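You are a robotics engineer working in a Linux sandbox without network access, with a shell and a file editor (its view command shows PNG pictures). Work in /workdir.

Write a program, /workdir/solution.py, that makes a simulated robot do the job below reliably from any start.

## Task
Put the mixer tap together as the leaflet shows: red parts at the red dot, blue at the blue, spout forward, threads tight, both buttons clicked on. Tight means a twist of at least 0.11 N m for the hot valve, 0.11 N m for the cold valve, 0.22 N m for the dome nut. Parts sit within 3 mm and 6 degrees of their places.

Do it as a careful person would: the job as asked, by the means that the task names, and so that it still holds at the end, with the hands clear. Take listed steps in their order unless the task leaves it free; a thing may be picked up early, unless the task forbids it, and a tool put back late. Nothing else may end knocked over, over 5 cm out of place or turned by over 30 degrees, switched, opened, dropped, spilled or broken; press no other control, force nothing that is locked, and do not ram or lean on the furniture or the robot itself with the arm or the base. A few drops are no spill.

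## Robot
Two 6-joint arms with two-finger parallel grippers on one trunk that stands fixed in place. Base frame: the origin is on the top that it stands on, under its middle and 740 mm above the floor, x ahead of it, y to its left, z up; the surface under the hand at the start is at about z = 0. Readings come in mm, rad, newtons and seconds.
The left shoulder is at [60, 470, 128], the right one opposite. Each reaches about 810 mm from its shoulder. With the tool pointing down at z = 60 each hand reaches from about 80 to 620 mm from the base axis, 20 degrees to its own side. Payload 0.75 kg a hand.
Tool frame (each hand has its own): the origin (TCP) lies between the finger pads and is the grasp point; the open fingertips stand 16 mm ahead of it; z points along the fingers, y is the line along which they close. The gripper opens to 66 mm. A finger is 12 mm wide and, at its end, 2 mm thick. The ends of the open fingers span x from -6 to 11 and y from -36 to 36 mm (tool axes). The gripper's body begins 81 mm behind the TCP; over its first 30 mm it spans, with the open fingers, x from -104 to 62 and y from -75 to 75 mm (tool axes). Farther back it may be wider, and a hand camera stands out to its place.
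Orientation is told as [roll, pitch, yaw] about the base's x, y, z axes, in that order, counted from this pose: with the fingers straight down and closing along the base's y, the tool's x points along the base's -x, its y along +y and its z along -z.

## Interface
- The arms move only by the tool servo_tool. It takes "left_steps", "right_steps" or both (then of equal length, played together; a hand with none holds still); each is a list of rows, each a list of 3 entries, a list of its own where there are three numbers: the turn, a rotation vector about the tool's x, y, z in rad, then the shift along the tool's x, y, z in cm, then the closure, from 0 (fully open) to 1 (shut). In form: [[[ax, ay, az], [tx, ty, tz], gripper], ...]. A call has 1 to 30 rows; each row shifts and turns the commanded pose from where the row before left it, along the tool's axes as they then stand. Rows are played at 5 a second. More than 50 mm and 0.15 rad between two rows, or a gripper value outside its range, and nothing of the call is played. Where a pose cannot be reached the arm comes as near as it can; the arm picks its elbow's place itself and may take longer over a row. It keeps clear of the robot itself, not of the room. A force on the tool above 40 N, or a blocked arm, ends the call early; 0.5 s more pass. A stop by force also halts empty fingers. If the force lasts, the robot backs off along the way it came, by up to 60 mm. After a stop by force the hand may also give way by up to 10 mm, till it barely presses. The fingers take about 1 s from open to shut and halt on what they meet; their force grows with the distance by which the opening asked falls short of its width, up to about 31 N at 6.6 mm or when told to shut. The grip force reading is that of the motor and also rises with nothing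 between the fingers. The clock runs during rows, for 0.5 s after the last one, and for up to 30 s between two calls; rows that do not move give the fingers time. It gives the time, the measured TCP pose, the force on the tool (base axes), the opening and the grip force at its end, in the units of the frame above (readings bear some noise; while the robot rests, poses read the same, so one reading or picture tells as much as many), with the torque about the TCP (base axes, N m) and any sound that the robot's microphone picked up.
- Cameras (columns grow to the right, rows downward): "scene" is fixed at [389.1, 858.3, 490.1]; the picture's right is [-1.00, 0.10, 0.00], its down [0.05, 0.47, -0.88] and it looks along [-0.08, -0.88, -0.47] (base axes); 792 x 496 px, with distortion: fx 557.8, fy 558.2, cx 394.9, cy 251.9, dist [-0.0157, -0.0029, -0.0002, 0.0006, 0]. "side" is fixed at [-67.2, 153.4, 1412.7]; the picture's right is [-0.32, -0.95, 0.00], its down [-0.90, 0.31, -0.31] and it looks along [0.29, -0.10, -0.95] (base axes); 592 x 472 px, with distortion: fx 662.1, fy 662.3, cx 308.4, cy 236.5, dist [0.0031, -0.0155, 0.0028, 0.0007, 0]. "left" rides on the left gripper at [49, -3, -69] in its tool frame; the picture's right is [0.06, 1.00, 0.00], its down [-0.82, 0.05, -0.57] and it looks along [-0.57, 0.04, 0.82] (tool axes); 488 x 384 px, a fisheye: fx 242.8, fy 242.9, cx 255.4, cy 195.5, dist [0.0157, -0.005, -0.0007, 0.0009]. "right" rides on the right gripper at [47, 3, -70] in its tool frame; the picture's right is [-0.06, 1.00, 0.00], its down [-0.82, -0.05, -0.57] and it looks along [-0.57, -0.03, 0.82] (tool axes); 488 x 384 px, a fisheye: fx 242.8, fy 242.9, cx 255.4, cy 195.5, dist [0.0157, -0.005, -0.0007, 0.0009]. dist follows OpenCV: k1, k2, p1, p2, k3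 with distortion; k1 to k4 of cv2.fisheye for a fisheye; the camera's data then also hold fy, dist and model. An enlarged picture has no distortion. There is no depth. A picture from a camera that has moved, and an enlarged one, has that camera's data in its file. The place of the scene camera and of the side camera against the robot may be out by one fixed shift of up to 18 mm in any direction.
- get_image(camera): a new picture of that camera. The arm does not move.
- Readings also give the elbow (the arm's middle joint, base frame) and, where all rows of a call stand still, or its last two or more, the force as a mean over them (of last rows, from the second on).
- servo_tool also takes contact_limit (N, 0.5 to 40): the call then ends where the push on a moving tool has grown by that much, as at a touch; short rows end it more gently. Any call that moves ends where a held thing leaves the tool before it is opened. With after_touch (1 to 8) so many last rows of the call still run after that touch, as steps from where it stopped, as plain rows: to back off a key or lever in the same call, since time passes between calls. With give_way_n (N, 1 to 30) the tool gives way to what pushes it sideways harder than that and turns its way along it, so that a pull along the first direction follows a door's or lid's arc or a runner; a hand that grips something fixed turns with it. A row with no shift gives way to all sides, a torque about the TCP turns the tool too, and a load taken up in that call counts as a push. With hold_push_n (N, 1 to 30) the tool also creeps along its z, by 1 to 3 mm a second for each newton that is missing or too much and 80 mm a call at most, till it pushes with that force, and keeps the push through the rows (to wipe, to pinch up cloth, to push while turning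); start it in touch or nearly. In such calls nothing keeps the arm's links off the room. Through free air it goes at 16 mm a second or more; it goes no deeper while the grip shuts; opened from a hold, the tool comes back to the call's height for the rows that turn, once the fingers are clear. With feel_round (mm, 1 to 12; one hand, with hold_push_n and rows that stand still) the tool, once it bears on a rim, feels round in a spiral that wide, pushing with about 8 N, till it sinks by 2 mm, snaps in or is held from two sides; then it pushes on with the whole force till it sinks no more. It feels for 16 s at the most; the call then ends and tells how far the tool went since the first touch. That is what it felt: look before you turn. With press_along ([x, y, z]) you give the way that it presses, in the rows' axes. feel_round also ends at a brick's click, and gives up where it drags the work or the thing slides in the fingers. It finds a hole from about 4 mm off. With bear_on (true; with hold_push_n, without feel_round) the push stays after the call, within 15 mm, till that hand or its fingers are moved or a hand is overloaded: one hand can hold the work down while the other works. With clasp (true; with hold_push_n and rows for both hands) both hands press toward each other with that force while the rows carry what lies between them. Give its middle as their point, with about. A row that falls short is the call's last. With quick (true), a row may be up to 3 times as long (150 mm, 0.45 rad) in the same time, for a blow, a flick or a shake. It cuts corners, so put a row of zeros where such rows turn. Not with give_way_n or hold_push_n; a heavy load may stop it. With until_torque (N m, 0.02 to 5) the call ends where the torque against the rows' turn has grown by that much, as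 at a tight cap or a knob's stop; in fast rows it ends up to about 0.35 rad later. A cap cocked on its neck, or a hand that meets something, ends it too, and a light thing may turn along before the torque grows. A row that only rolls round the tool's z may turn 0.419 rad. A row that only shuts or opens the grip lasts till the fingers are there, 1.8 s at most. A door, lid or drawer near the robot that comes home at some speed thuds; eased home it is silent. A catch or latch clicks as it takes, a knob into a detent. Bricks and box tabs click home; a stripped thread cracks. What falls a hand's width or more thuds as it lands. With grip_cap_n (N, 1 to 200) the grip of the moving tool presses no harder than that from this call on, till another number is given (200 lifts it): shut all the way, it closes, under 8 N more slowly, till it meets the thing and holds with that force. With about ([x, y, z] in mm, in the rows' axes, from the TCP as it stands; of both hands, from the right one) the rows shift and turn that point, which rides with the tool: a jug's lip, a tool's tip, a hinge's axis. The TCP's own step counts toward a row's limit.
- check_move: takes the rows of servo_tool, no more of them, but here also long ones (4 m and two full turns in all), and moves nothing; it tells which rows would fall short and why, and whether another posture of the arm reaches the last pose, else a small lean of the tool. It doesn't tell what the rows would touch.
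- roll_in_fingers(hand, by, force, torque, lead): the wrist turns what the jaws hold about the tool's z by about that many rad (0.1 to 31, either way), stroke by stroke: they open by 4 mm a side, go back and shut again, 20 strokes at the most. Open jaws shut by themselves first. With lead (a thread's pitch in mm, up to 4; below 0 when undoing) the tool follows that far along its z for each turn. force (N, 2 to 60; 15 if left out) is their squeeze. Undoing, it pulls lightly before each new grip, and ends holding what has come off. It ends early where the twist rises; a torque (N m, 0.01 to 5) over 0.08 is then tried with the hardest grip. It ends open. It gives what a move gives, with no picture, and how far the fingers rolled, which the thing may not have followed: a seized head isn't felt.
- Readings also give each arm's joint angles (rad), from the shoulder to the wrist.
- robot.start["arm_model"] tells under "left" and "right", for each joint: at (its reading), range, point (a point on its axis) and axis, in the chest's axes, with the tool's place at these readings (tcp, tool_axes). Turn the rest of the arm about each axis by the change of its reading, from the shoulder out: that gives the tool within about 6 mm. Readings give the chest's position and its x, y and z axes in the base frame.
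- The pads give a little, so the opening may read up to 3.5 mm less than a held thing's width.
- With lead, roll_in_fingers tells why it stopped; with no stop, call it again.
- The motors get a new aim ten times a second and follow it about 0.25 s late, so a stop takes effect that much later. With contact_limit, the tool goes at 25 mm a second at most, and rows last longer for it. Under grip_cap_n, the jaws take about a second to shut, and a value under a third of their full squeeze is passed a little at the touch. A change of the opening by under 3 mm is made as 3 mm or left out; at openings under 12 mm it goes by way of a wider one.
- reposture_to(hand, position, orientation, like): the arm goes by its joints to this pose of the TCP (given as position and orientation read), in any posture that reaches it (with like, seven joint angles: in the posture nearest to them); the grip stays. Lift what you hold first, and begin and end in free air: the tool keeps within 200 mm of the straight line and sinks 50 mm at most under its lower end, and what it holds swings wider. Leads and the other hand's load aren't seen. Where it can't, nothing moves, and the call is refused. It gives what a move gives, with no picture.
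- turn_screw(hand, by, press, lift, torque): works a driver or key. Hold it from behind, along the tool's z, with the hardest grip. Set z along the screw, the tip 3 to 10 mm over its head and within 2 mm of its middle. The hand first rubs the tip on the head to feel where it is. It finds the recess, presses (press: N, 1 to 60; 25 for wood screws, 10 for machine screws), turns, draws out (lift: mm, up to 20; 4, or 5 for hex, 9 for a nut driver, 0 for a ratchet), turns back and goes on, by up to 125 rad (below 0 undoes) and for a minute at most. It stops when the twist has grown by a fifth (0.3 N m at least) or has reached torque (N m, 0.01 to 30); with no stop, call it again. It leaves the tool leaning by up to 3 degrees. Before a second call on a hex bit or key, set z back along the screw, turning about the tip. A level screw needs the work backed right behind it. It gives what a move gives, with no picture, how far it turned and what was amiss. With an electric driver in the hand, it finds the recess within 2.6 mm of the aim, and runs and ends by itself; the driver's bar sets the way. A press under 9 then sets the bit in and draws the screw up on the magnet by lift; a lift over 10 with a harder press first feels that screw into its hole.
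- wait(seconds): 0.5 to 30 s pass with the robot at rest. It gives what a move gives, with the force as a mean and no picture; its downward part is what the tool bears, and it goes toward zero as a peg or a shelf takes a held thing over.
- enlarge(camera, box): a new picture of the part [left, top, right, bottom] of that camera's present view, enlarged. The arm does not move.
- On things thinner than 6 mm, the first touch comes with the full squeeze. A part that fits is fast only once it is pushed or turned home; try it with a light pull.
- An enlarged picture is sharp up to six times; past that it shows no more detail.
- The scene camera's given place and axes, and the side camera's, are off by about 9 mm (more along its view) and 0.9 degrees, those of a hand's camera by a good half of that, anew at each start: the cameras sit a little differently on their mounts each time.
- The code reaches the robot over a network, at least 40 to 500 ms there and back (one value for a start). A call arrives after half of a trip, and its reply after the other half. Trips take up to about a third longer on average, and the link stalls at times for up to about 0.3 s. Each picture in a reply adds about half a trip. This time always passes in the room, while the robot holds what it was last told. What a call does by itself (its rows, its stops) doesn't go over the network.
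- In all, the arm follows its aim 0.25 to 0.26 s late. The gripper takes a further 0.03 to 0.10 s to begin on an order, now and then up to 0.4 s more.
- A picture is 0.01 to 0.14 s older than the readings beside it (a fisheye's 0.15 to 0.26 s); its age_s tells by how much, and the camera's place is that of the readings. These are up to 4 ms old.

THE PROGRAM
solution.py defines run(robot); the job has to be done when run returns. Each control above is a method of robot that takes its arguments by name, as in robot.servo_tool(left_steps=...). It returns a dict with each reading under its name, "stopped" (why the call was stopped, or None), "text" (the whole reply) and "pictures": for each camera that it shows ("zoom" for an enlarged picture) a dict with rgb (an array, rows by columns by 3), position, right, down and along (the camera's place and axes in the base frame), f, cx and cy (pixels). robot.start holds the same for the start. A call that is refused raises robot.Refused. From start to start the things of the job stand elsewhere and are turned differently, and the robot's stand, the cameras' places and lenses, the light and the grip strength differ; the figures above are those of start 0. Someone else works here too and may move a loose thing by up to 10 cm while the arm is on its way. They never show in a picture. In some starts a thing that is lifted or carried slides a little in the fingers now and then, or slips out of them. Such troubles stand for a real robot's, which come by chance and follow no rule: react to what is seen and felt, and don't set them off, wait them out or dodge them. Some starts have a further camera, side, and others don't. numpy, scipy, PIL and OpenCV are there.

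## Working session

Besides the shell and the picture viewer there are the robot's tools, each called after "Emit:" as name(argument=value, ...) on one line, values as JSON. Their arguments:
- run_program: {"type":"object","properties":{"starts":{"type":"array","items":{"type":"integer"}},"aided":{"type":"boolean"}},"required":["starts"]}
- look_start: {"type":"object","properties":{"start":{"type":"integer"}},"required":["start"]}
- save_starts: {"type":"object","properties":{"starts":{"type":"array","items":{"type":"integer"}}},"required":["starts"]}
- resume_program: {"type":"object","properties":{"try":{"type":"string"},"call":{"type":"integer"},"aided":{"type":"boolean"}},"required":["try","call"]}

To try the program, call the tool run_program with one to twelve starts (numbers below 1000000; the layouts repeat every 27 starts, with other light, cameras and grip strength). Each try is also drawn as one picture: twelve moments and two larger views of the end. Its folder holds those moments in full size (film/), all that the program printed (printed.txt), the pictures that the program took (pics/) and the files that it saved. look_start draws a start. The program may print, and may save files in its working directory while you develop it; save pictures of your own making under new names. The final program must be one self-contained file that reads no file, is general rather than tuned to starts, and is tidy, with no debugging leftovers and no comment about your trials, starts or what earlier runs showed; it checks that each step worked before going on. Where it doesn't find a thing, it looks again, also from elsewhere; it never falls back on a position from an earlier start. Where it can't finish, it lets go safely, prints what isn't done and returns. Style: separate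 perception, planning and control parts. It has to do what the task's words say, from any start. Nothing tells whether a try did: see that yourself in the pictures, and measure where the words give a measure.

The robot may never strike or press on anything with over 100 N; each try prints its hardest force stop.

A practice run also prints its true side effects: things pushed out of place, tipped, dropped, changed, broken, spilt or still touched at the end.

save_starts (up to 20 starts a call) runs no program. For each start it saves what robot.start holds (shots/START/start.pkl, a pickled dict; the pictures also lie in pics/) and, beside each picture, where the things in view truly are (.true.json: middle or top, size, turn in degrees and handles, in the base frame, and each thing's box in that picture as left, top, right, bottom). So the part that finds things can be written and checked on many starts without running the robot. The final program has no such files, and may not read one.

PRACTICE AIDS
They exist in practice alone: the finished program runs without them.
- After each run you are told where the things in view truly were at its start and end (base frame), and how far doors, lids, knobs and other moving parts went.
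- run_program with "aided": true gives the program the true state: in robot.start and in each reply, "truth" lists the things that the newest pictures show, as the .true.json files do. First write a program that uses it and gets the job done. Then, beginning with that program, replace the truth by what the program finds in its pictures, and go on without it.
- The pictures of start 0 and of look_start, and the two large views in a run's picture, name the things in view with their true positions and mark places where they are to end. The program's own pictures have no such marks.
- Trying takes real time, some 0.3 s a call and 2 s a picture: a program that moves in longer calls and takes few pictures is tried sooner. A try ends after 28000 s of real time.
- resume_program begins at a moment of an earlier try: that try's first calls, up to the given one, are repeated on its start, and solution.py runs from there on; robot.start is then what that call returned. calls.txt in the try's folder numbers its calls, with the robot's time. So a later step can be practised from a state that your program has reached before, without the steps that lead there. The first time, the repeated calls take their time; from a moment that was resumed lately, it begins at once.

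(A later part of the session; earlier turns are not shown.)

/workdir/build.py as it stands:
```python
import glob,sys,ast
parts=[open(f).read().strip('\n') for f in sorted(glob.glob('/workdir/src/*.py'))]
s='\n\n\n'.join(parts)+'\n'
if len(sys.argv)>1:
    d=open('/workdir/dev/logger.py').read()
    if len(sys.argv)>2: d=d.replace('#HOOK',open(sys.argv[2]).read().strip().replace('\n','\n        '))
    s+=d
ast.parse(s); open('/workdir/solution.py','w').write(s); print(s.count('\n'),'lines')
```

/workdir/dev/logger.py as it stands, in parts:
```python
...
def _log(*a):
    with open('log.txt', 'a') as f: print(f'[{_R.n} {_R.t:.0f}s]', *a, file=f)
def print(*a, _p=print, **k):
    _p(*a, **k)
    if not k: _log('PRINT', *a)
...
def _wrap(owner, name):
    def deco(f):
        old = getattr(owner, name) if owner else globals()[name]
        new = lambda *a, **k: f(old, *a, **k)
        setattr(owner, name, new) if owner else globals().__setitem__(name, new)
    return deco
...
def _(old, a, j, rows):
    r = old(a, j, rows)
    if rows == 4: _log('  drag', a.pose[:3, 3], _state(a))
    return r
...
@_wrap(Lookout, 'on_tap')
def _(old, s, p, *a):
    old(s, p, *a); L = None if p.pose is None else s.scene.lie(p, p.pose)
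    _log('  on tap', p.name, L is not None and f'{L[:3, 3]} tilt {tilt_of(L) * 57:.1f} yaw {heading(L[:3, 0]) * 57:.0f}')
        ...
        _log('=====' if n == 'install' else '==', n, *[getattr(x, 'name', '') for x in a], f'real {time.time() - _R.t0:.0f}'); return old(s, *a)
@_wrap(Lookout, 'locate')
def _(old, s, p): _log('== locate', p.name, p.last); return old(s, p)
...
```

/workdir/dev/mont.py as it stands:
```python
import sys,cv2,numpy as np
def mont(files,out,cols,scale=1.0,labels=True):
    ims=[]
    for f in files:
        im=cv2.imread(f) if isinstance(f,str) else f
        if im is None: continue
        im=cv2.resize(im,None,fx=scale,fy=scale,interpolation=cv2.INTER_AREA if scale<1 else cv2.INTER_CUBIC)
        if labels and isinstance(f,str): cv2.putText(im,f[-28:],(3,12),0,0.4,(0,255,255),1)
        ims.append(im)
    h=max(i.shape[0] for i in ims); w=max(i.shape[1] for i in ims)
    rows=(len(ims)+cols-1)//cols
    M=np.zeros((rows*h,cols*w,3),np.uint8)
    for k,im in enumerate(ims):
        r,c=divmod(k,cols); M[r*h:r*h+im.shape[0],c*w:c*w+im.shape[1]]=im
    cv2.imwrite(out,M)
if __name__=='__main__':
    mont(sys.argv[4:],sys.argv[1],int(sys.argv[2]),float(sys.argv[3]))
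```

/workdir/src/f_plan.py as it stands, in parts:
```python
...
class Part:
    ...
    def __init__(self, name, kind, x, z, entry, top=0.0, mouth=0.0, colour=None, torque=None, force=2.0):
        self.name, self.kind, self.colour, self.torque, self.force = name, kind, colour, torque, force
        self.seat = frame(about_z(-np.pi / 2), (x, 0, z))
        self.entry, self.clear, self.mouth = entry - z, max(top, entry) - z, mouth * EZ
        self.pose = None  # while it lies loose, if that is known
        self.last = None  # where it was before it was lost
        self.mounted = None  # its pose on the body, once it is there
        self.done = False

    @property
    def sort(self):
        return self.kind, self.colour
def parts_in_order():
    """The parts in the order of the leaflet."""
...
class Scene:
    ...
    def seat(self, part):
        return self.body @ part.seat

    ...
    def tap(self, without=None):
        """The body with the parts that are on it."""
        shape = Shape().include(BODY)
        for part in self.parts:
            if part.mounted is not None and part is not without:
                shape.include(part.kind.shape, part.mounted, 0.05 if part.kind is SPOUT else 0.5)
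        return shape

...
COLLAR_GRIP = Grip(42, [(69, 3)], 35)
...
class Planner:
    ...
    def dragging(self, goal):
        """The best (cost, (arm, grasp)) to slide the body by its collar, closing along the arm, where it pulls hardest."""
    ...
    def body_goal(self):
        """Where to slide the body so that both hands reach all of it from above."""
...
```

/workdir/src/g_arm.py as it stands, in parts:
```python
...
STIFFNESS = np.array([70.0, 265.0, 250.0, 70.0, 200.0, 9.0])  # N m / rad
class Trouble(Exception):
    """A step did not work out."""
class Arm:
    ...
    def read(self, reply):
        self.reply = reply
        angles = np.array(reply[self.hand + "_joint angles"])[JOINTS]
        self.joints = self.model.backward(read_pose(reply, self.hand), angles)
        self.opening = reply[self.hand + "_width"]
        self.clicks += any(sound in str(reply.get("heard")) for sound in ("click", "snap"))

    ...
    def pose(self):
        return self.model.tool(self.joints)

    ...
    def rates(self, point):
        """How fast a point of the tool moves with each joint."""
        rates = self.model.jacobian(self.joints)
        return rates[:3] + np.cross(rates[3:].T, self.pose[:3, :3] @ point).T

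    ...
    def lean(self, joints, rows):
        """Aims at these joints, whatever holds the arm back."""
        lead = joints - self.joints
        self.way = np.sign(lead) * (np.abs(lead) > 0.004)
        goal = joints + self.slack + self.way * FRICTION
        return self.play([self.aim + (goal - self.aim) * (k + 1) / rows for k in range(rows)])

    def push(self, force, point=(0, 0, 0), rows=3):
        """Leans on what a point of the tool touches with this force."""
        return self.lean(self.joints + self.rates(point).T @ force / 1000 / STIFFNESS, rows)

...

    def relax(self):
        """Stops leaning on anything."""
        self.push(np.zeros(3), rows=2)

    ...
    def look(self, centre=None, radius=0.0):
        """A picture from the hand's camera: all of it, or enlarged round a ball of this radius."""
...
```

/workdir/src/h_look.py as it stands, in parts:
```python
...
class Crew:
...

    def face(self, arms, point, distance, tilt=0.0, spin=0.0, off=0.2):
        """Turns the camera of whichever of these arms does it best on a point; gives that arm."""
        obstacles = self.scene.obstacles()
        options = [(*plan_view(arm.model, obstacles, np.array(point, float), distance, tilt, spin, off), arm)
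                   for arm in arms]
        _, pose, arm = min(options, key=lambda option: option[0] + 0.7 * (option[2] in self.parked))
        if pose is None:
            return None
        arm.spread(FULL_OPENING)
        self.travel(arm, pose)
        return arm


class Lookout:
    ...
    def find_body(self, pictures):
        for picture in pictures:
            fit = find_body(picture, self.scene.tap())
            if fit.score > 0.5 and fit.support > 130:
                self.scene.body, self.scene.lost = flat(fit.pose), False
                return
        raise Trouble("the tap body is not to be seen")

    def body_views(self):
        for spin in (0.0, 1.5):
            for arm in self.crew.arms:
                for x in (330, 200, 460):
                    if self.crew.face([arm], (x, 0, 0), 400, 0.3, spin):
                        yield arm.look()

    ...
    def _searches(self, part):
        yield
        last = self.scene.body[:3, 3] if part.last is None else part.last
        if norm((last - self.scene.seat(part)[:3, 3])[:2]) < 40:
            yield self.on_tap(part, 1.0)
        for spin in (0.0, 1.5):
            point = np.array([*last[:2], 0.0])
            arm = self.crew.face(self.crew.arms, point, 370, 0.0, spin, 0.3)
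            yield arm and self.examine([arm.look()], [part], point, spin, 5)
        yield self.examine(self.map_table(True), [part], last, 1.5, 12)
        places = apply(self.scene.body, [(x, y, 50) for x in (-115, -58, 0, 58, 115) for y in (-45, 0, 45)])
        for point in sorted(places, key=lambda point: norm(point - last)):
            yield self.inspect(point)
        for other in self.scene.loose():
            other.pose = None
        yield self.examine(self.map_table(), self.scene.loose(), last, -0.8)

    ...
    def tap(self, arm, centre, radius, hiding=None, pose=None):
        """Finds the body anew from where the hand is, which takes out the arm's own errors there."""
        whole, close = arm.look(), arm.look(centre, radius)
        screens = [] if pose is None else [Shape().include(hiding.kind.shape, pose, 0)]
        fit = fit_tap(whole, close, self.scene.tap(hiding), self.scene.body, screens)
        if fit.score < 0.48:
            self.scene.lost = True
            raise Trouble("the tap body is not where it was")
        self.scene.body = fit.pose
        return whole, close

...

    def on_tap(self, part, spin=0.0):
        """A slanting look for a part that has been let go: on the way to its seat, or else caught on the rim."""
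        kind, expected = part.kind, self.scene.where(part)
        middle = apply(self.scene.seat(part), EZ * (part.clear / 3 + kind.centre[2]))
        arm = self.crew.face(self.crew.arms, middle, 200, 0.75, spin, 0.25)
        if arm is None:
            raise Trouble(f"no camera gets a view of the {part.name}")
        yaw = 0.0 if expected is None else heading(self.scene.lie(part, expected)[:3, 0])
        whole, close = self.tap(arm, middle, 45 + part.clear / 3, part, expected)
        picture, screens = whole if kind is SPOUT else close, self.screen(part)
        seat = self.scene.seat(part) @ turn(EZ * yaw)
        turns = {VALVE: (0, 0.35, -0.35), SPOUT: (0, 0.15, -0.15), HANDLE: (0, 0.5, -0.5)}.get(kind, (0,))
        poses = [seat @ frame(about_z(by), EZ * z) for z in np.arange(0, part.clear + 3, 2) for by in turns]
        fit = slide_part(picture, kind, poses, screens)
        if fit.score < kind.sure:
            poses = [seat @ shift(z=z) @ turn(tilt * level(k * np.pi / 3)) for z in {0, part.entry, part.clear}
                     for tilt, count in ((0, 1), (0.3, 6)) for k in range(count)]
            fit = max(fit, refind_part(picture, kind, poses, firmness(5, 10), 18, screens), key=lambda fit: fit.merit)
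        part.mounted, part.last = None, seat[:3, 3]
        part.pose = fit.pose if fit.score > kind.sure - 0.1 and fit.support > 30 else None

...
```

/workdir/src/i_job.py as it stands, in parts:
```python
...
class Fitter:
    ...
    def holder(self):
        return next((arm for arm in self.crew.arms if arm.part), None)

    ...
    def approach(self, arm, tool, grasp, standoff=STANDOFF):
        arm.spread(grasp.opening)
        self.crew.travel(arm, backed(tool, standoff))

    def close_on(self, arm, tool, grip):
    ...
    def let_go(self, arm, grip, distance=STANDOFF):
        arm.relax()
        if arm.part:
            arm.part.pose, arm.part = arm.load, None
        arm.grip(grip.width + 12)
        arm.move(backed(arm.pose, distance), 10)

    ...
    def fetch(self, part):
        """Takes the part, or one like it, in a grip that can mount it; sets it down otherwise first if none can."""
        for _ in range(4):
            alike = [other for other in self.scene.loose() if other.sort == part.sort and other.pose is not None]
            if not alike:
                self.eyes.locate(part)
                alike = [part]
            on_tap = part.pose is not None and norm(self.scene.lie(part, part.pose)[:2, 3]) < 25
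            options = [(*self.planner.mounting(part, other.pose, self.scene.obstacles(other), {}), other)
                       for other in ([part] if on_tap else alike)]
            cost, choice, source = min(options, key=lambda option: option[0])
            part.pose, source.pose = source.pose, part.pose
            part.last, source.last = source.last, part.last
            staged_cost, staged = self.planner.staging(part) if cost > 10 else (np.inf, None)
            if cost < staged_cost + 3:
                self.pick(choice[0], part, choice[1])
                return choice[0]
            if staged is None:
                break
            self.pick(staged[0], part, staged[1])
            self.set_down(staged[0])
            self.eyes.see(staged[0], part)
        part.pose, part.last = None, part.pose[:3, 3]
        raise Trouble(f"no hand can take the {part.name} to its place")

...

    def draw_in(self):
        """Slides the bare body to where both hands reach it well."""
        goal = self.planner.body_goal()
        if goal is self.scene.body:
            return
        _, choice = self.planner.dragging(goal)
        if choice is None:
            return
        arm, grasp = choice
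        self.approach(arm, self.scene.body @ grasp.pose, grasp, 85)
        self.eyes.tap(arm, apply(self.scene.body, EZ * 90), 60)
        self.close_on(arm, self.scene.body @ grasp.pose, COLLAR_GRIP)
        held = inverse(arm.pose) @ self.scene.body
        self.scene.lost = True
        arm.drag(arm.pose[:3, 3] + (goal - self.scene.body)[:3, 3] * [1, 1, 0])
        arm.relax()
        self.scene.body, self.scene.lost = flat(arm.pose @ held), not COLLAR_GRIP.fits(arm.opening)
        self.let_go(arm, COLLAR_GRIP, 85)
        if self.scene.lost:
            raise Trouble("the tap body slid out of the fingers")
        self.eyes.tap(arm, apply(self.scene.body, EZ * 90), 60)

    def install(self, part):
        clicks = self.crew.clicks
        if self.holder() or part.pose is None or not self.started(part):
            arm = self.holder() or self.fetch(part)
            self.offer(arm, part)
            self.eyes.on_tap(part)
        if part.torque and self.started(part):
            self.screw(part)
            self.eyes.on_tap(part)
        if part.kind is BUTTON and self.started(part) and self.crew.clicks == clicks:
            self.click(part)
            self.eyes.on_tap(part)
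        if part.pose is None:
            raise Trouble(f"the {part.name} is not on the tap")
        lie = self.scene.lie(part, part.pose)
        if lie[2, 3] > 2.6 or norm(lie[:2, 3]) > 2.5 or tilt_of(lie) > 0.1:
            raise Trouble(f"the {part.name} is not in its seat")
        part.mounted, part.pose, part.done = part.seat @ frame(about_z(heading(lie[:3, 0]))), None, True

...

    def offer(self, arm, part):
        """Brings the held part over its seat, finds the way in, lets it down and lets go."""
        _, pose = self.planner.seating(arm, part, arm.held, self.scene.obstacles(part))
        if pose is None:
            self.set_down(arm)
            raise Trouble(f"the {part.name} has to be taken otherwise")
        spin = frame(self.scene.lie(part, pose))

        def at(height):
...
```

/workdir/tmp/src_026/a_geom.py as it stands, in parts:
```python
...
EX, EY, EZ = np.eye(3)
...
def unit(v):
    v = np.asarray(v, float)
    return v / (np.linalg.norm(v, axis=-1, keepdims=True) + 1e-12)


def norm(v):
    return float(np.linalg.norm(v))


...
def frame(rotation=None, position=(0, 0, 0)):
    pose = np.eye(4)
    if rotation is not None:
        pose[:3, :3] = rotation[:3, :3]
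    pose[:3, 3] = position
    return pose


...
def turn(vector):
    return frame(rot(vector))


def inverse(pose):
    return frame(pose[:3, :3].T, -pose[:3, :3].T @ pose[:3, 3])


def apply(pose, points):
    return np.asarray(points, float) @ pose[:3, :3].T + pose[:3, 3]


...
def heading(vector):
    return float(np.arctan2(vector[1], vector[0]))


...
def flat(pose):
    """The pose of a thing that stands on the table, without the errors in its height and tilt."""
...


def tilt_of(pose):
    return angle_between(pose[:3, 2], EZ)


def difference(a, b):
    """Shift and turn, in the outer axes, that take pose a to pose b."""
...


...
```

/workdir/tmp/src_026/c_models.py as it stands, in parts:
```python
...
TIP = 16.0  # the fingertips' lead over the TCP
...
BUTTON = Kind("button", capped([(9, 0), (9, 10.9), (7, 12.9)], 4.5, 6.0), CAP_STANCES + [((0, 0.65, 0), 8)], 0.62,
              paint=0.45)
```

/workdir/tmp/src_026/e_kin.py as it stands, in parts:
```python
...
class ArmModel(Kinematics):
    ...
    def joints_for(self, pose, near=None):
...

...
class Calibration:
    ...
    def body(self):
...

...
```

View /workdir/runs/028_start52/fits/0642_tap.jpg

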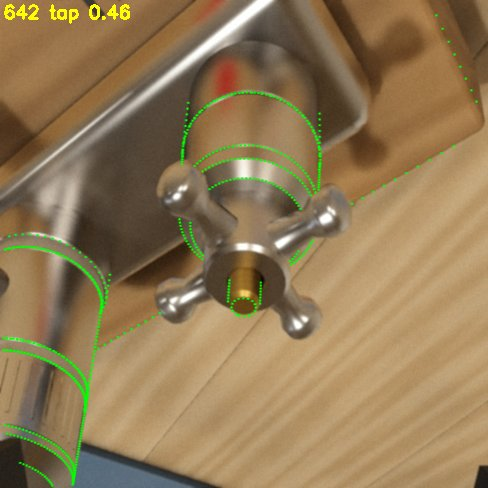

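```bash
cd /workdir && grep -B14 -A14 "^\[476 836s\] STOPPED" runs/028_start52/log.txt | cut -c1-150; for s in 54 59 30 33 44 52; do echo "$s: $(grep -A1 'roll 0.01' runs/028_start$s/log.txt | grep -B1 'grip' | grep roll | sed 's/.*twist//' | tr '\n' ';')  pecks $(awk '/== offer/{if(n)printf "%d ",c; n=1;c=0;p=1} /===== install|== screw/{p=0} p&&/  trim/{c++} END{print c}' runs/028_start$s/log.txt)"; done; grep -B6 -A22 "shroud is not where" runs/028_start30/log.txt | grep -v sweep | cut -c1-170
```

```text
[457 813s]   grip 0 l w38.2 F[0.6, 0.3, 6.5]
[457 813s]   closed off by [-0.2  0.8 -2.2  0.4  0.1 -0.4]
[458 815s] == offer  dome nut real 848
[459 821s]    sweep l 27 off [ 1.7  1.1 -1.1  0.3  0.3  0.2] mrad [-5.  3. -2.  3.  5. -0.]
[461 821s]    tap 0.59 551 [-0.9  1.5  0.5  0.4 -0.   0.2] at [248.  -31.9   1.4]
[461 821s]    fit nut 0.71 187 [ 0.5  0.7 -0.5  0.1  0.2  0.1]
[461 821s]   in hand l w38.2 F[-3.3, 11.5, -5.8] lie [-2.3 -2.8 43.4] tilt 0.5 yaw 164
[465 825s]    tap 0.63 393 [-0.2  0.7  0.7  0.6  0.1  0.2] at [247.7 -31.2   2.1]
[465 825s]    fit nut 0.70 184 [ 0.1  0.2  0.  -0.   0.1  0. ]
[465 825s]   in hand l w38.2 F[3.7, -13.6, 0.6] lie [ 1.2 -1.1 15.8] tilt 0.4 yaw 164
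[470 830s]   trim [ 0.7 -0.9] l w38.2 F[1.5, -5.3, -2.2] lie [ 1.  -0.6 16.7] tilt 0.7 yaw 164
[472 832s]    fit nut 0.76 198 [-0.1  0.2  0.1 -0.2 -0.1 -0. ]
[472 832s]   in hand l w38.2 F[3.3, -9.1, 2.3] lie [0.3 0.4 7.1] tilt 1.5 yaw 164
[474 834s]   push 2.0 l w38.2 F[1.1, -1.7, 3.3] lie [-0.4  0.   7.9] tilt 0.3 yaw 164
[476 836s] STOPPED stopped in row 1 (left hand): the force on the tool passed its limit at 40 N (the readings are from 
[476 836s]   grip 52 l w49.7 F[1.1, -5.5, 2.4]
[478 841s]    sweep l 12 off [ 0.9 -0.1 -3.8  0.8  0.1 -0.3] mrad [-2.  9. -4.  0.  7. -8.]
[480 841s]    tap 0.55 413 [ 1.7 -0.9 -0.3 -0.6 -0.4 -0. ] at [249.5 -32.1   1.8]
[480 841s]    slide nut 0.67 191 [ 0.3  0.1  5.2 -0.5  1.   2.3]
[480 841s]   on tap dome nut [-0.2 -0.2  5.2] tilt 1.1 yaw 167
[480 841s] == screw dome nut real 888
[481 847s]    sweep l 21 off [-1.4 -0.5  2.1 -0.1 -0.2 -0.1] mrad [ 4. -5. -4.  0.  5.  3.]
[483 855s]    sweep r 32 off [-1.5 -0.4  3.   0.5 -0.3  0.1] mrad [  3. -11.   7.  -1.  -6.   1.]
[484 855s]    fit nut 0.83 238 [0.7 1.6 0.6 0.  0.2 0.2]
[486 858s]   roll -0.00 wrist -2.39 twist 0.01 z 165.3 w 55.7
[487 858s]    fit nut 0.85 244 [-0.6 -0.6  0.  -0.1  0.  -0. ]
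[493 864s]   trim [-1.   0.3] r w55.7 F[-0.9, -2.3, 0.0]
[494 866s]   grip 0 r w38.0 F[0.5, 1.8, 4.3]
[495 867s]   push 2.0 r w38.0 F[0.2, 0.5, 1.4]
54:  0.32 z 107.8 w 21.0; 0.26 z 101.7 w 21.0; 0.45 z 148.2 w 38.1;  pecks 1 2 2 1 1 1 1 2 1 1 1 1 2
59:  0.26 z 103.4 w 21.0; 0.26 z 105.8 w 21.0; 0.46 z 146.3 w 38.2;  pecks 3 1 1 1 1 1 1 1 1 1 1 1 1
30:  0.29 z 106.3 w 21.1; 0.25 z 105.0 w 21.1; 0.40 z 151.6 w 38.1;  pecks 1 1 1 1 1 2 1 1 1 1 1 1 1
33:  0.28 z 105.8 w 20.9; 0.26 z 104.8 w 20.9; 0.48 z 152.9 w 38.1;  pecks 1 3 1 2 1 1 1 1 1 1 1 1 1
44:  0.27 z 102.7 w 21.0; 0.27 z 104.7 w 21.0; 0.44 z 151.0 w 39.0;  pecks 4 1 1 1 2 1 1 1 2 1 1 1 1
52:  0.25 z 104.7 w 20.9; 0.28 z 105.3 w 20.9; 0.46 z 153.7 w 38.4;  pecks 1 1 1 1 2 1 1 1 1 1 1 1 1 1 1 1 1
[608 998s]   spout heading -0.9
[608 998s] ===== install hot shroud real 1217
[608 998s]  pick hot shroud left at [413.1 392.4   7.8] tilt 0 hold (16, 7) lean 0 open 54
[611 1008s]    fit shroud 0.11 36 [14.2  2.5  5.7 -0.8 -1.9  0. ]
[611 1008s] PRINT Trying again: the hot shroud is not where it was
[611 1008s] == recover real 1227
[613 1010s]   grip 54 l w54.1 F[-1.7, -0.1, -1.8]
[614 1012s] ===== install hot shroud real 1229
[614 1012s]  pick hot shroud right at [ 371.6 -381.4    7.8] tilt 0 hold (16, 7) lean -10 open 54
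[617 1018s]    fit shroud 0.85 270 [ 1.1  0.9 -1.2 -0.1  0.1  0.7]
[618 1020s]   trim [ 0.2 -0.8] r w54.1 F[1.5, -0.3, 3.0]
[620 1023s]   grip 0 r w35.8 F[-0.9, -1.0, 7.4]
[620 1023s]   closed off by [-0.4  0.4 -0.6  0.   0.2 -0.4]
[621 1024s] == offer  hot shroud real 1241
[625 1034s]    tap 0.67 557 [-0.2  0.8  0.5 -0.   0.2 -0. ] at [262.9   3.5   1.3]
[625 1034s]    fit shroud 0.67 190 [ 0.4  0.7  0.7 -0.1 -0.2  0.1]
[625 1034s]   in hand r w35.8 F[3.4, 13.8, 2.9] lie [ 0.1 -0.1 70.5] tilt 1.0 yaw -164
[629 1037s]    tap 0.67 406 [ 0.5  0.2  0.  -0.  -0.1  0. ] at [263.5   3.7   1.4]
[629 1037s]    fit shroud 0.71 204 [ 0.7 -0.  -0.5 -0.   0.1 -0. ]
[629 1037s]   in hand r w35.8 F[2.1, 10.6, 1.4] lie [-0.   2.  38.2] tilt 0.2 yaw -164
[632 1040s]   trim [-0.2  0.4] r w35.8 F[1.7, 9.9, 0.5] lie [ 0.1  0.1 37.2] tilt 0.8 yaw -164
[634 1042s]    fit shroud 0.74 199 [-0.1 -0.   0.6 -0.7  0.3 -0. ]
[634 1042s]   in hand r w35.8 F[0.4, -1.6, 1.2] lie [ 1.  -0.4 22.4] tilt 0.7 yaw -164
[636 1045s]   push 4.0 r w35.8 F[1.6, 3.3, 2.4] lie [ 0.6 -0.1  0.9] tilt 0.7 yaw -164
```

```bash
cd /workdir && cat > dev/ed.py <<'E'
def sub(f,a,b):
    s=open(f).read(); assert s.count(a)==1,(f,a,s.count(a)); open(f,'w').write(s.replace(a,b))
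def span(f,a,b,new):
    s=open(f).read(); assert s.count(a)==1,(f,a,s.count(a)); i=s.index(a); j=s.index(b,i+1); open(f,'w').write(s[:i]+new+s[j:])
A,B,C,D,E,F,G,H,J=['/workdir/src/'+n+'.py' for n in 'a_geom b_pic c_models d_find e_kin f_plan g_arm h_look i_job'.split()]
E
python - <<'E'
import sys; sys.path.insert(0,'dev')
from ed import *
span(G,'    def push(','    def relax','''    def bend(self, force, point=(0, 0, 0)):
        """By how much the joints give when a point of the tool bears on something with this force."""
        return self.rates(point).T @ force / 1000 / STIFFNESS

    def push(self, force, point=(0, 0, 0), rows=3):
        return self.lean(self.joints + self.bend(force, point), rows)

    def drag(self, goal):
        """Slides what the fingers hold to the goal. The waist is weak, so the way zigzags along the arm."""
        start, force = self.pose, 13.0
        for _ in range(30):
            here = self.pose[:3, 3] * [1, 1, 0]
            way, out = goal * [1, 1, 0] - here, unit(here - self.model.shoulder * [1, 1, 0])
            if norm(way) < 9:
                return
            aside = np.clip(way @ np.cross(EZ, out), -16, 16)
            step = np.cross(EZ, out) * aside + out * np.copysign(np.clip(abs(way @ out), abs(aside), 20), way @ out)
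            joints = self.model.joints_for(frame(start, here + step + EZ * (start[2, 3] + 1)), self.joints)
            if self.lean(joints + self.bend(force * unit(step), EZ * TIP), 5):
                return
            force = np.clip(force + 0.2 * (here + step - self.pose[:3, 3]) @ unit(step), 6, 18)

''')
sub(H,'''    def face(self, arms, point, distance, tilt=0.0, spin=0.0, off=0.2):
        """Turns the camera of whichever of these arms does it best on a point; gives that arm."""
''','''    def face(self, arms, point, distance, tilt=0.0, spin=0.0, off=0.2, afresh=False):
        """Turns the camera of whichever of these arms does it best on a point; afresh, rather the one that waits."""
''')
sub(H,"option[0] + 0.7 * (option[2] in self.parked))","option[0] + (-4 if afresh else 0.7) * (option[2] in self.parked))")
sub(H,'''        if fit.score < 0.48:
''','''        change = difference(self.scene.body, fit.pose)
        if fit.score < (0.36 if norm(change[:3]) < 5 and norm(change[3:]) < 0.025 else 0.5):
''')
sub(H,"def on_tap(self, part, spin=0.0):","def on_tap(self, part, afresh=False):")
sub(H,"middle, 200, 0.75, spin, 0.25)","middle, 200, 0.75 - 0.15 * afresh, float(afresh), 0.25, afresh)")
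sub(H,"yield self.on_tap(part, 1.0)","yield self.on_tap(part, True)")
sub(H,'''        for spin in (0.0, 1.5):
            for arm in self.crew.arms:
                for x in (330, 200, 460):
''','''        if self.scene.body is not None:
            arm = self.crew.face(self.crew.arms, self.scene.body[:3, 3] + 40 * EZ, 320, 0.3, 0.0, 0.3)
            yield from [arm.look()] if arm else []
        for spin in (0.0, 1.5):
            for arm in self.crew.arms:
                for x in (330, 200, 460):
''')
sub(F,'''        self.done = False

    @property
    def sort''','''        self.home = False  # whether it has been turned tight or clicked on
        self.done = False

    @property
    def sort''')
span(J,'    def draw_in(','    def offer','''    def draw_in(self):
        """Slides the bare body to where both hands reach it well."""
        for _ in range(3):
            goal = self.planner.body_goal()
            choice = None if goal is self.scene.body else self.planner.dragging(goal)[1]
            if choice is None:
                return
            arm, grasp = choice
            self.approach(arm, self.scene.body @ grasp.pose, grasp, 85)
            self.eyes.tap(arm, apply(self.scene.body, EZ * 90), 60)
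            self.close_on(arm, self.scene.body @ grasp.pose, COLLAR_GRIP)
            held = inverse(arm.pose) @ self.scene.body
            self.scene.lost = True
            arm.drag(arm.pose[:3, 3] + (goal - self.scene.body)[:3, 3])
            self.scene.body = flat(arm.pose @ held)
            self.let_go(arm, COLLAR_GRIP, 90)
            self.eyes.find_body(self.eyes.body_views())
            if norm((goal - self.scene.body)[:2, 3]) < 20:
                return

    def install(self, part):
        """Takes a part on from wherever it has got to."""
        if self.within(part, 25, np.inf, np.pi):
            self.eyes.on_tap(part, afresh=True)
        if not (self.started(part) or self.seated(part)):
            clicks = self.crew.clicks
            self.offer(self.holder() or self.fetch(part), part)
            part.home = part.kind is BUTTON and self.crew.clicks > clicks
            self.eyes.on_tap(part)
        if self.started(part) and not (part.home and self.seated(part)):
            (self.screw if part.torque else self.click)(part)
            part.home = True
            self.eyes.on_tap(part)
        if not self.seated(part):
            raise Trouble(f"the {part.name} is not in its seat")
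        yaw = heading(self.scene.lie(part, part.pose)[:3, 0])
        part.mounted, part.pose, part.done = part.seat @ turn(EZ * yaw), None, True

    def within(self, part, aside, above, tilt):
        """Whether a part that has been let go is this near its seat."""
        if part.pose is None:
            return False
        lie = self.scene.lie(part, part.pose)
        return norm(lie[:2, 3]) < aside and lie[2, 3] < above and tilt_of(lie) <= tilt

    def seated(self, part):
        return self.within(part, 2.5, 2.6, 0.1)

    def started(self, part):
        """Whether a part that has to be turned or clicked home stands ready for that."""
        return bool(part.torque or part.kind is BUTTON) and self.within(part, 4, part.entry - 2, 0.15)

''')
sub(J,'''            on_tap = part.pose is not None and norm(self.scene.lie(part, part.pose)[:2, 3]) < 25
''','')
sub(J,"for other in ([part] if on_tap else alike)]","for other in ([part] if self.within(part, 25, np.inf, np.pi) else alike)]")
s=open('dev/logger.py').read()
s=s.replace("if rows == 4: _log('  drag'","if rows == 5: _log('  drag'").replace("def _(old, s, p, *a):\n    old(s, p, *a); L =","def _(old, s, p, *a, **k):\n    old(s, p, *a, **k); L =")
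s=s.replace("@_wrap(Lookout, 'locate')","@_wrap(Lookout, 'find_body')\ndef _(old, s, p): old(s, p); _log('  body found', s.scene.body[:2, 3], round(heading(s.scene.body[:3, 0]) * 57.3))\n@_wrap(Lookout, 'locate')")
open('dev/logger.py','w').write(s)
E
python build.py dev; python - <<'E'
import sys; sys.path.insert(0,'/workdir/dev')
from core import *
print([(p.name,round(p.entry,1),round(p.clear,1)) for p in parts_in_order()])
E
```

```text
2493 lines
[('hot valve', 20.1, 20.1), ('cold valve', 20.1, 20.1), ('check valve', 35.3, 35.3), ('lower glide ring', 60.6, 72.6), ('spout', 56.1, 68.1), ('upper glide ring', 18.1, 30.1), ('dome nut', 13.6, 25.6), ('hot shroud', 29.9, 53.9), ('cold shroud', 29.9, 53.9), ('hot handle', 26.9, 26.9), ('cold handle', 26.9, 26.9), ('hot button', 6.9, 6.9), ('cold button', 6.9, 6.9)]
```

```bash
cd /workdir; ls; wc -l src/*; cat src/i_job.py
```

```text
build.py
dev
pics
runs
shots
solution.py
src
start0
tmp
   289 src/a_geom.py
   217 src/b_pic.py
   177 src/c_models.py
   239 src/d_find.py
   153 src/e_kin.py
   461 src/f_plan.py
   203 src/g_arm.py
   269 src/h_look.py
   343 src/i_job.py
  2351 total
# ======================================================================================
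# Control: the job
# ======================================================================================


class Fitter:
    """Puts the tap together, checking each step and trying it again if it did not work."""

    ATTEMPTS = 8
    PECKS = [np.zeros(3), np.zeros(3), *(1.4 * level(k * 2.1 + k // 3) for k in range(6))]
    WRIST_BACK, WRIST_ON = -2.45, 2.7

    def __init__(self, robot):
        self.troubles = (Trouble, robot.Refused)
        self.crew = Crew(robot)
        self.scene, self.eyes = self.crew.scene, Lookout(self.crew)
        self.planner = Planner(self.scene, self.crew.arms)

    def run(self):
        try:
            self.persist(self.eyes.calibrate)
            self.persist(self.eyes.survey)
            self.persist(self.draw_in)
            for part in self.scene.parts:
                self.persist(self.install, part)
                if part.kind is NUT:
                    self.persist(self.aim_spout)
            self.persist(self.aim_spout)
        except self.troubles as trouble:
            print(f"Giving up: {trouble}")
        self.stand_clear()
        left = [part.name for part in self.scene.parts if not part.done]
        print("Not done: " + ", ".join(left) if left else "The tap is put together.")

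    def persist(self, step, *arguments):
        for attempt in range(self.ATTEMPTS):
            try:
                if attempt:
                    self.recover()
                return step(*arguments)
            except self.troubles as trouble:
                if attempt == self.ATTEMPTS - 1:
                    raise
                print(f"Trying again: {trouble}")

    def recover(self):
        """Notes what has been dropped, and takes the hands off the work."""
        for arm in self.crew.arms:
            if arm in self.crew.parked:
                continue
            arm.relax()
            if arm.part and not GRIPS[arm.part.kind].fits(arm.opening):
                arm.part.last, arm.part = arm.load[:3, 3], None
            if arm.part:
                self.lift(arm)
            elif arm.pose[2, 3] < 185:
                arm.grip(arm.opening + 10 if arm.closure == 1 else arm.opening)
                arm.move(backed(arm.pose, STANDOFF))
        if self.scene.lost and not self.holder():
            self.eyes.find_body(self.eyes.body_views())
        elif self.scene.lost:
            self.set_down(self.holder())
            self.eyes.find_body(self.eyes.body_views())

    def stand_clear(self):
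        for step in (self.recover, lambda: self.holder() and self.set_down(self.holder()),
                     *(lambda arm=arm: self.crew.park(arm) for arm in self.crew.arms)):
            try:
                step()
            except self.troubles as trouble:
                print(f"While standing clear: {trouble}")

    def holder(self):
        return next((arm for arm in self.crew.arms if arm.part), None)

    # ---- taking and letting go

    def approach(self, arm, tool, grasp, standoff=STANDOFF):
        arm.spread(grasp.opening)
        self.crew.travel(arm, backed(tool, standoff))

    def close_on(self, arm, tool, grip):
        arm.move(backed(tool, 18))
        arm.trim(EZ * 18, tool[:3, 3], 0.8, 3)
        arm.move(tool, 8, learn=False)
        short = (tool - arm.pose)[:3, 3] @ tool[:3, 2]
        if short > 1.2:
            arm.move(backed(tool, -short), 8, learn=False)
        if norm((tool - arm.pose)[:3, 3]) > 6:
            raise Trouble("the fingers do not get round it")
        arm.grip(0)
        if not grip.fits(arm.opening):
            raise Trouble("the fingers did not close on it")

    def let_go(self, arm, grip, distance=STANDOFF):
        arm.relax()
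        if arm.part:
            arm.part.pose, arm.part = arm.load, None
        arm.grip(grip.width + 12)
        arm.move(backed(arm.pose, distance), 10)

    def lift(self, arm):
        """Raises the held part off the ground, or off the tap."""
        lie = self.scene.lie(arm.part, arm.load)
        rise = arm.part.clear + 12 - lie[2, 3] if norm(lie[:2, 3]) < 25 else min(35, 110 - arm.load[2, 3])
        if rise > 0:
            arm.move(moved(arm.pose, EZ * rise), 8)

    def pick(self, arm, part, grasp):
        planned = self.scene.settle(part.kind, part.pose, 4)
        self.planner.failed.append(planned @ grasp.pose)
        self.approach(arm, planned @ grasp.pose, grasp)
        self.eyes.see(arm, part)
        pose = self.scene.settle(part.kind, part.pose, 4)
        change = difference(planned, pose)
        if norm(change[:3]) > 10 or norm(change[3:]) > 0.2:
            raise Trouble(f"the {part.name} lies otherwise than was planned for")
        self.close_on(arm, (moved(part.pose, EZ * (pose - part.pose)[2, 3] / 2)) @ grasp.pose, GRIPS[part.kind])
        arm.part, arm.held, part.pose = part, inverse(arm.pose) @ part.pose, None
        arm.held[1, 3] -= apply(arm.held, EZ * grasp.hold[0])[1]
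        self.lift(arm)
        self.planner.failed.pop()

    def set_down(self, arm):
        part, rests = arm.part, self.planner.rests(arm.part, arm.load[:3, 3])
        _, pose = self.planner.setting_down(arm, part, arm.held, rests, self.scene.obstacles(part))
        if pose is None:
            raise Trouble(f"there is no room to set the {part.name} down")
        self.crew.travel(arm, moved(pose @ inverse(arm.held), EZ * 30))
        self.eyes.in_hand(arm, arm.look() if part.kind is SPOUT else arm.look(apply(arm.load, part.kind.centre), 50))
        arm.move(moved(pose @ inverse(arm.held), EZ * 8), 8)
        arm.move(moved(pose @ inverse(arm.held), EZ * -4), 4, learn=False)
        self.let_go(arm, GRIPS[part.kind])

    def fetch(self, part):
        """Takes the part, or one like it, in a grip that can mount it; sets it down otherwise first if none can."""
        for _ in range(4):
            alike = [other for other in self.scene.loose() if other.sort == part.sort and other.pose is not None]
            if not alike:
                self.eyes.locate(part)
                alike = [part]
            options = [(*self.planner.mounting(part, other.pose, self.scene.obstacles(other), {}), other)
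                       for other in ([part] if self.within(part, 25, np.inf, np.pi) else alike)]
            cost, choice, source = min(options, key=lambda option: option[0])
            part.pose, source.pose = source.pose, part.pose
            part.last, source.last = source.last, part.last
            staged_cost, staged = self.planner.staging(part) if cost > 10 else (np.inf, None)
            if cost < staged_cost + 3:
                self.pick(choice[0], part, choice[1])
                return choice[0]
            if staged is None:
                break
            self.pick(staged[0], part, staged[1])
            self.set_down(staged[0])
            self.eyes.see(staged[0], part)
        part.pose, part.last = None, part.pose[:3, 3]
        raise Trouble(f"no hand can take the {part.name} to its place")

    # ---- mounting

    def draw_in(self):
        """Slides the bare body to where both hands reach it well."""
        for _ in range(3):
            goal = self.planner.body_goal()
            choice = None if goal is self.scene.body else self.planner.dragging(goal)[1]
            if choice is None:
                return
            arm, grasp = choice
            self.approach(arm, self.scene.body @ grasp.pose, grasp, 85)
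            self.eyes.tap(arm, apply(self.scene.body, EZ * 90), 60)
            self.close_on(arm, self.scene.body @ grasp.pose, COLLAR_GRIP)
            held = inverse(arm.pose) @ self.scene.body
            self.scene.lost = True
            arm.drag(arm.pose[:3, 3] + (goal - self.scene.body)[:3, 3])
            self.scene.body = flat(arm.pose @ held)
            self.let_go(arm, COLLAR_GRIP, 90)
            self.eyes.find_body(self.eyes.body_views())
            if norm((goal - self.scene.body)[:2, 3]) < 20:
                return

    def install(self, part):
        """Takes a part on from wherever it has got to."""
        if self.within(part, 25, np.inf, np.pi):
            self.eyes.on_tap(part, afresh=True)
        if not (self.started(part) or self.seated(part)):
            clicks = self.crew.clicks
            self.offer(self.holder() or self.fetch(part), part)
            part.home = part.kind is BUTTON and self.crew.clicks > clicks
            self.eyes.on_tap(part)
        if self.started(part) and not (part.home and self.seated(part)):
            (self.screw if part.torque else self.click)(part)
            part.home = True
            self.eyes.on_tap(part)
        if not self.seated(part):
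            raise Trouble(f"the {part.name} is not in its seat")
        yaw = heading(self.scene.lie(part, part.pose)[:3, 0])
        part.mounted, part.pose, part.done = part.seat @ turn(EZ * yaw), None, True

    def within(self, part, aside, above, tilt):
        """Whether a part that has been let go is this near its seat."""
        if part.pose is None:
            return False
        lie = self.scene.lie(part, part.pose)
        return norm(lie[:2, 3]) < aside and lie[2, 3] < above and tilt_of(lie) <= tilt

    def seated(self, part):
        return self.within(part, 2.5, 2.6, 0.1)

    def started(self, part):
        """Whether a part that has to be turned or clicked home stands ready for that."""
        return bool(part.torque or part.kind is BUTTON) and self.within(part, 4, part.entry - 2, 0.15)

    def offer(self, arm, part):
        """Brings the held part over its seat, finds the way in, lets it down and lets go."""
        _, pose = self.planner.seating(arm, part, arm.held, self.scene.obstacles(part))
        if pose is None:
            self.set_down(arm)
            raise Trouble(f"the {part.name} has to be taken otherwise")
        spin = frame(self.scene.lie(part, pose))

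        def at(height):
            return self.scene.seat(part) @ shift(z=height) @ spin @ inverse(arm.held)

        self.crew.travel(arm, at(part.clear + 20))
        self.eyes.over_tap(arm)
        for offset in self.PECKS:
            arm.move(at(part.clear + 6), 8)
            if part.clear > part.entry:
                arm.move(at(part.entry + 5), 6)
            self.eyes.over_tap(arm)
            seat = self.scene.seat(part)
            arm.trim(apply(arm.held, part.mouth), apply(seat, part.mouth + EZ * part.entry) + offset)
            depth = self.scene.lie(part, arm.load)[2, 3] - part.entry + 11
            arm.move(moved(arm.pose, -depth * seat[:3, 2]), 3, learn=False)
            self.eyes.in_hand(arm, arm.look() if part.kind is SPOUT else arm.look(apply(arm.load, EZ * 12), 45))
            lie = self.scene.lie(part, arm.load)
            if lie[2, 3] < part.entry - 3.5 and tilt_of(lie) < 0.15:
                break
        else:
            raise Trouble(f"the {part.name} does not go on")
        if lie[2, 3] > 4:
            arm.move(at(4 if part.torque else -1), 5, learn=False)
        self.press(arm, part.force, arm.held[:3, 3])
        self.let_go(arm, GRIPS[part.kind], max(STANDOFF, part.clear + 5))

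    def press(self, arm, most, point):
        """Presses down ever harder, till there is a click."""
        clicks = arm.clicks
        for force in np.arange(min(4, most), most + 1, 4):
            if arm.push(-EZ * force, point) or arm.clicks > clicks:
                break

    def click(self, part):
        """Presses a button home with the tips of the shut fingers."""
        _, choice = self.planner.take(part.kind.shape, self.scene.seat(part), PRESSING_GRIP.from_above,
                                      self.scene.obstacles(part))
        if choice is None:
            raise Trouble(f"no hand reaches the {part.name} from above")
        arm, grasp = choice
        self.approach(arm, self.scene.seat(part) @ grasp.pose, grasp)
        self.eyes.tap(arm, part.pose[:3, 3], 58, part, part.pose)
        tool = self.scene.seat(part) @ grasp.pose
        arm.spread(0)
        arm.move(moved(tool, EZ * 5), 6)
        arm.trim(EZ * TIP, apply(tool, EZ * TIP))
        arm.move(moved(tool, EZ * -3), 3, learn=False)
        self.press(arm, 34, EZ * TIP)
        arm.relax()
        arm.move(backed(arm.pose, STANDOFF))

    def screw(self, part):
        """Turns a part home from above, stroke by stroke, till its twist is reached."""
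        grip, seat = TURNING_GRIPS[part.kind], self.scene.seat(part)
        lie = self.scene.lie(part, part.pose)
        part.pose = seat @ frame(about_z(heading(lie[:3, 0])), EZ * lie[2, 3])
        _, choice = self.planner.take(part.kind.shape, part.pose, grip.from_above, self.scene.obstacles(part), rise=55)
        if choice is None:
            raise Trouble(f"no hand reaches the {part.name} from above")
        arm, grasp = choice

        def start():
            tools = [part.pose @ grasp.pose for grasp in grip.from_above]
            return min(tools, key=lambda tool: abs(arm.model.wrist_for(tool) - self.WRIST_BACK))

        self.approach(arm, start(), grasp, 55)
        self.eyes.turned(arm, part)
        arm.move(backed(start(), 8))
        for stroke in range(10):
            arm.roll(arm.model.wrist_for(start()) - arm.wrist)
            self.eyes.turned(arm, part)
            tool = start()
            arm.move(tool, 8)
            arm.trim(np.zeros(3), tool[:3, 3])
            arm.grip(0)
            if not grip.fits(arm.opening):
                raise Trouble(f"the fingers did not close on the {part.name}")
            held = inverse(arm.pose) @ part.pose
            arm.push(-2 * EZ)
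            far = self.scene.lie(part, part.pose)[2, 3] > 4.5
            tight = (arm.roll(self.WRIST_ON - arm.wrist, 0.3 if far else 0.1, until_torque=part.torque / 2)
                     and self.tighten(arm, part.torque))
            part.pose = arm.pose @ held
            arm.relax()
            arm.grip(grip.width + 14)
            if tight:
                return arm.move(backed(arm.pose, 55))
        raise Trouble(f"the {part.name} does not come tight")

    def tighten(self, arm, torque):
        for _ in range(30):
            if arm.wrist > 3.0 or arm.roll(0.015):
                break
            if arm.twist > torque:
                return True
        return False

    def aim_spout(self):
        """Swings the spout by its outlet till it points forward."""
        spout = next(part for part in self.scene.parts if part.kind is SPOUT)
        spout.done = False
        for _ in range(4):
            error = self.eyes.spout_heading(spout)
            if abs(error) < 0.045:
                spout.done = True
                return
            pose = self.scene.where(spout)
            _, choice = self.planner.take(SPOUT.shape, pose, OUTLET_GRIP.from_above, self.scene.obstacles(spout),
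                                          lambda arm, grasp: approach_cost(arm.model, self.scene.seat(spout) @ grasp.pose))
            if choice is None:
                raise Trouble("no hand reaches the spout")
            arm, grasp = choice
            self.approach(arm, pose @ grasp.pose, grasp)
            self.close_on(arm, pose @ grasp.pose, OUTLET_GRIP)
            held = inverse(arm.pose) @ pose
            steps = int(abs(error) / 0.04) + 1
            for k in range(steps):
                arm.move(pose @ turn(-EZ * error * (k + 1) / steps) @ inverse(held), 4, learn=False)
            self.let_go(arm, OUTLET_GRIP)
        raise Trouble("the spout does not stay forward")


def run(robot):
    Fitter(robot).run()
```

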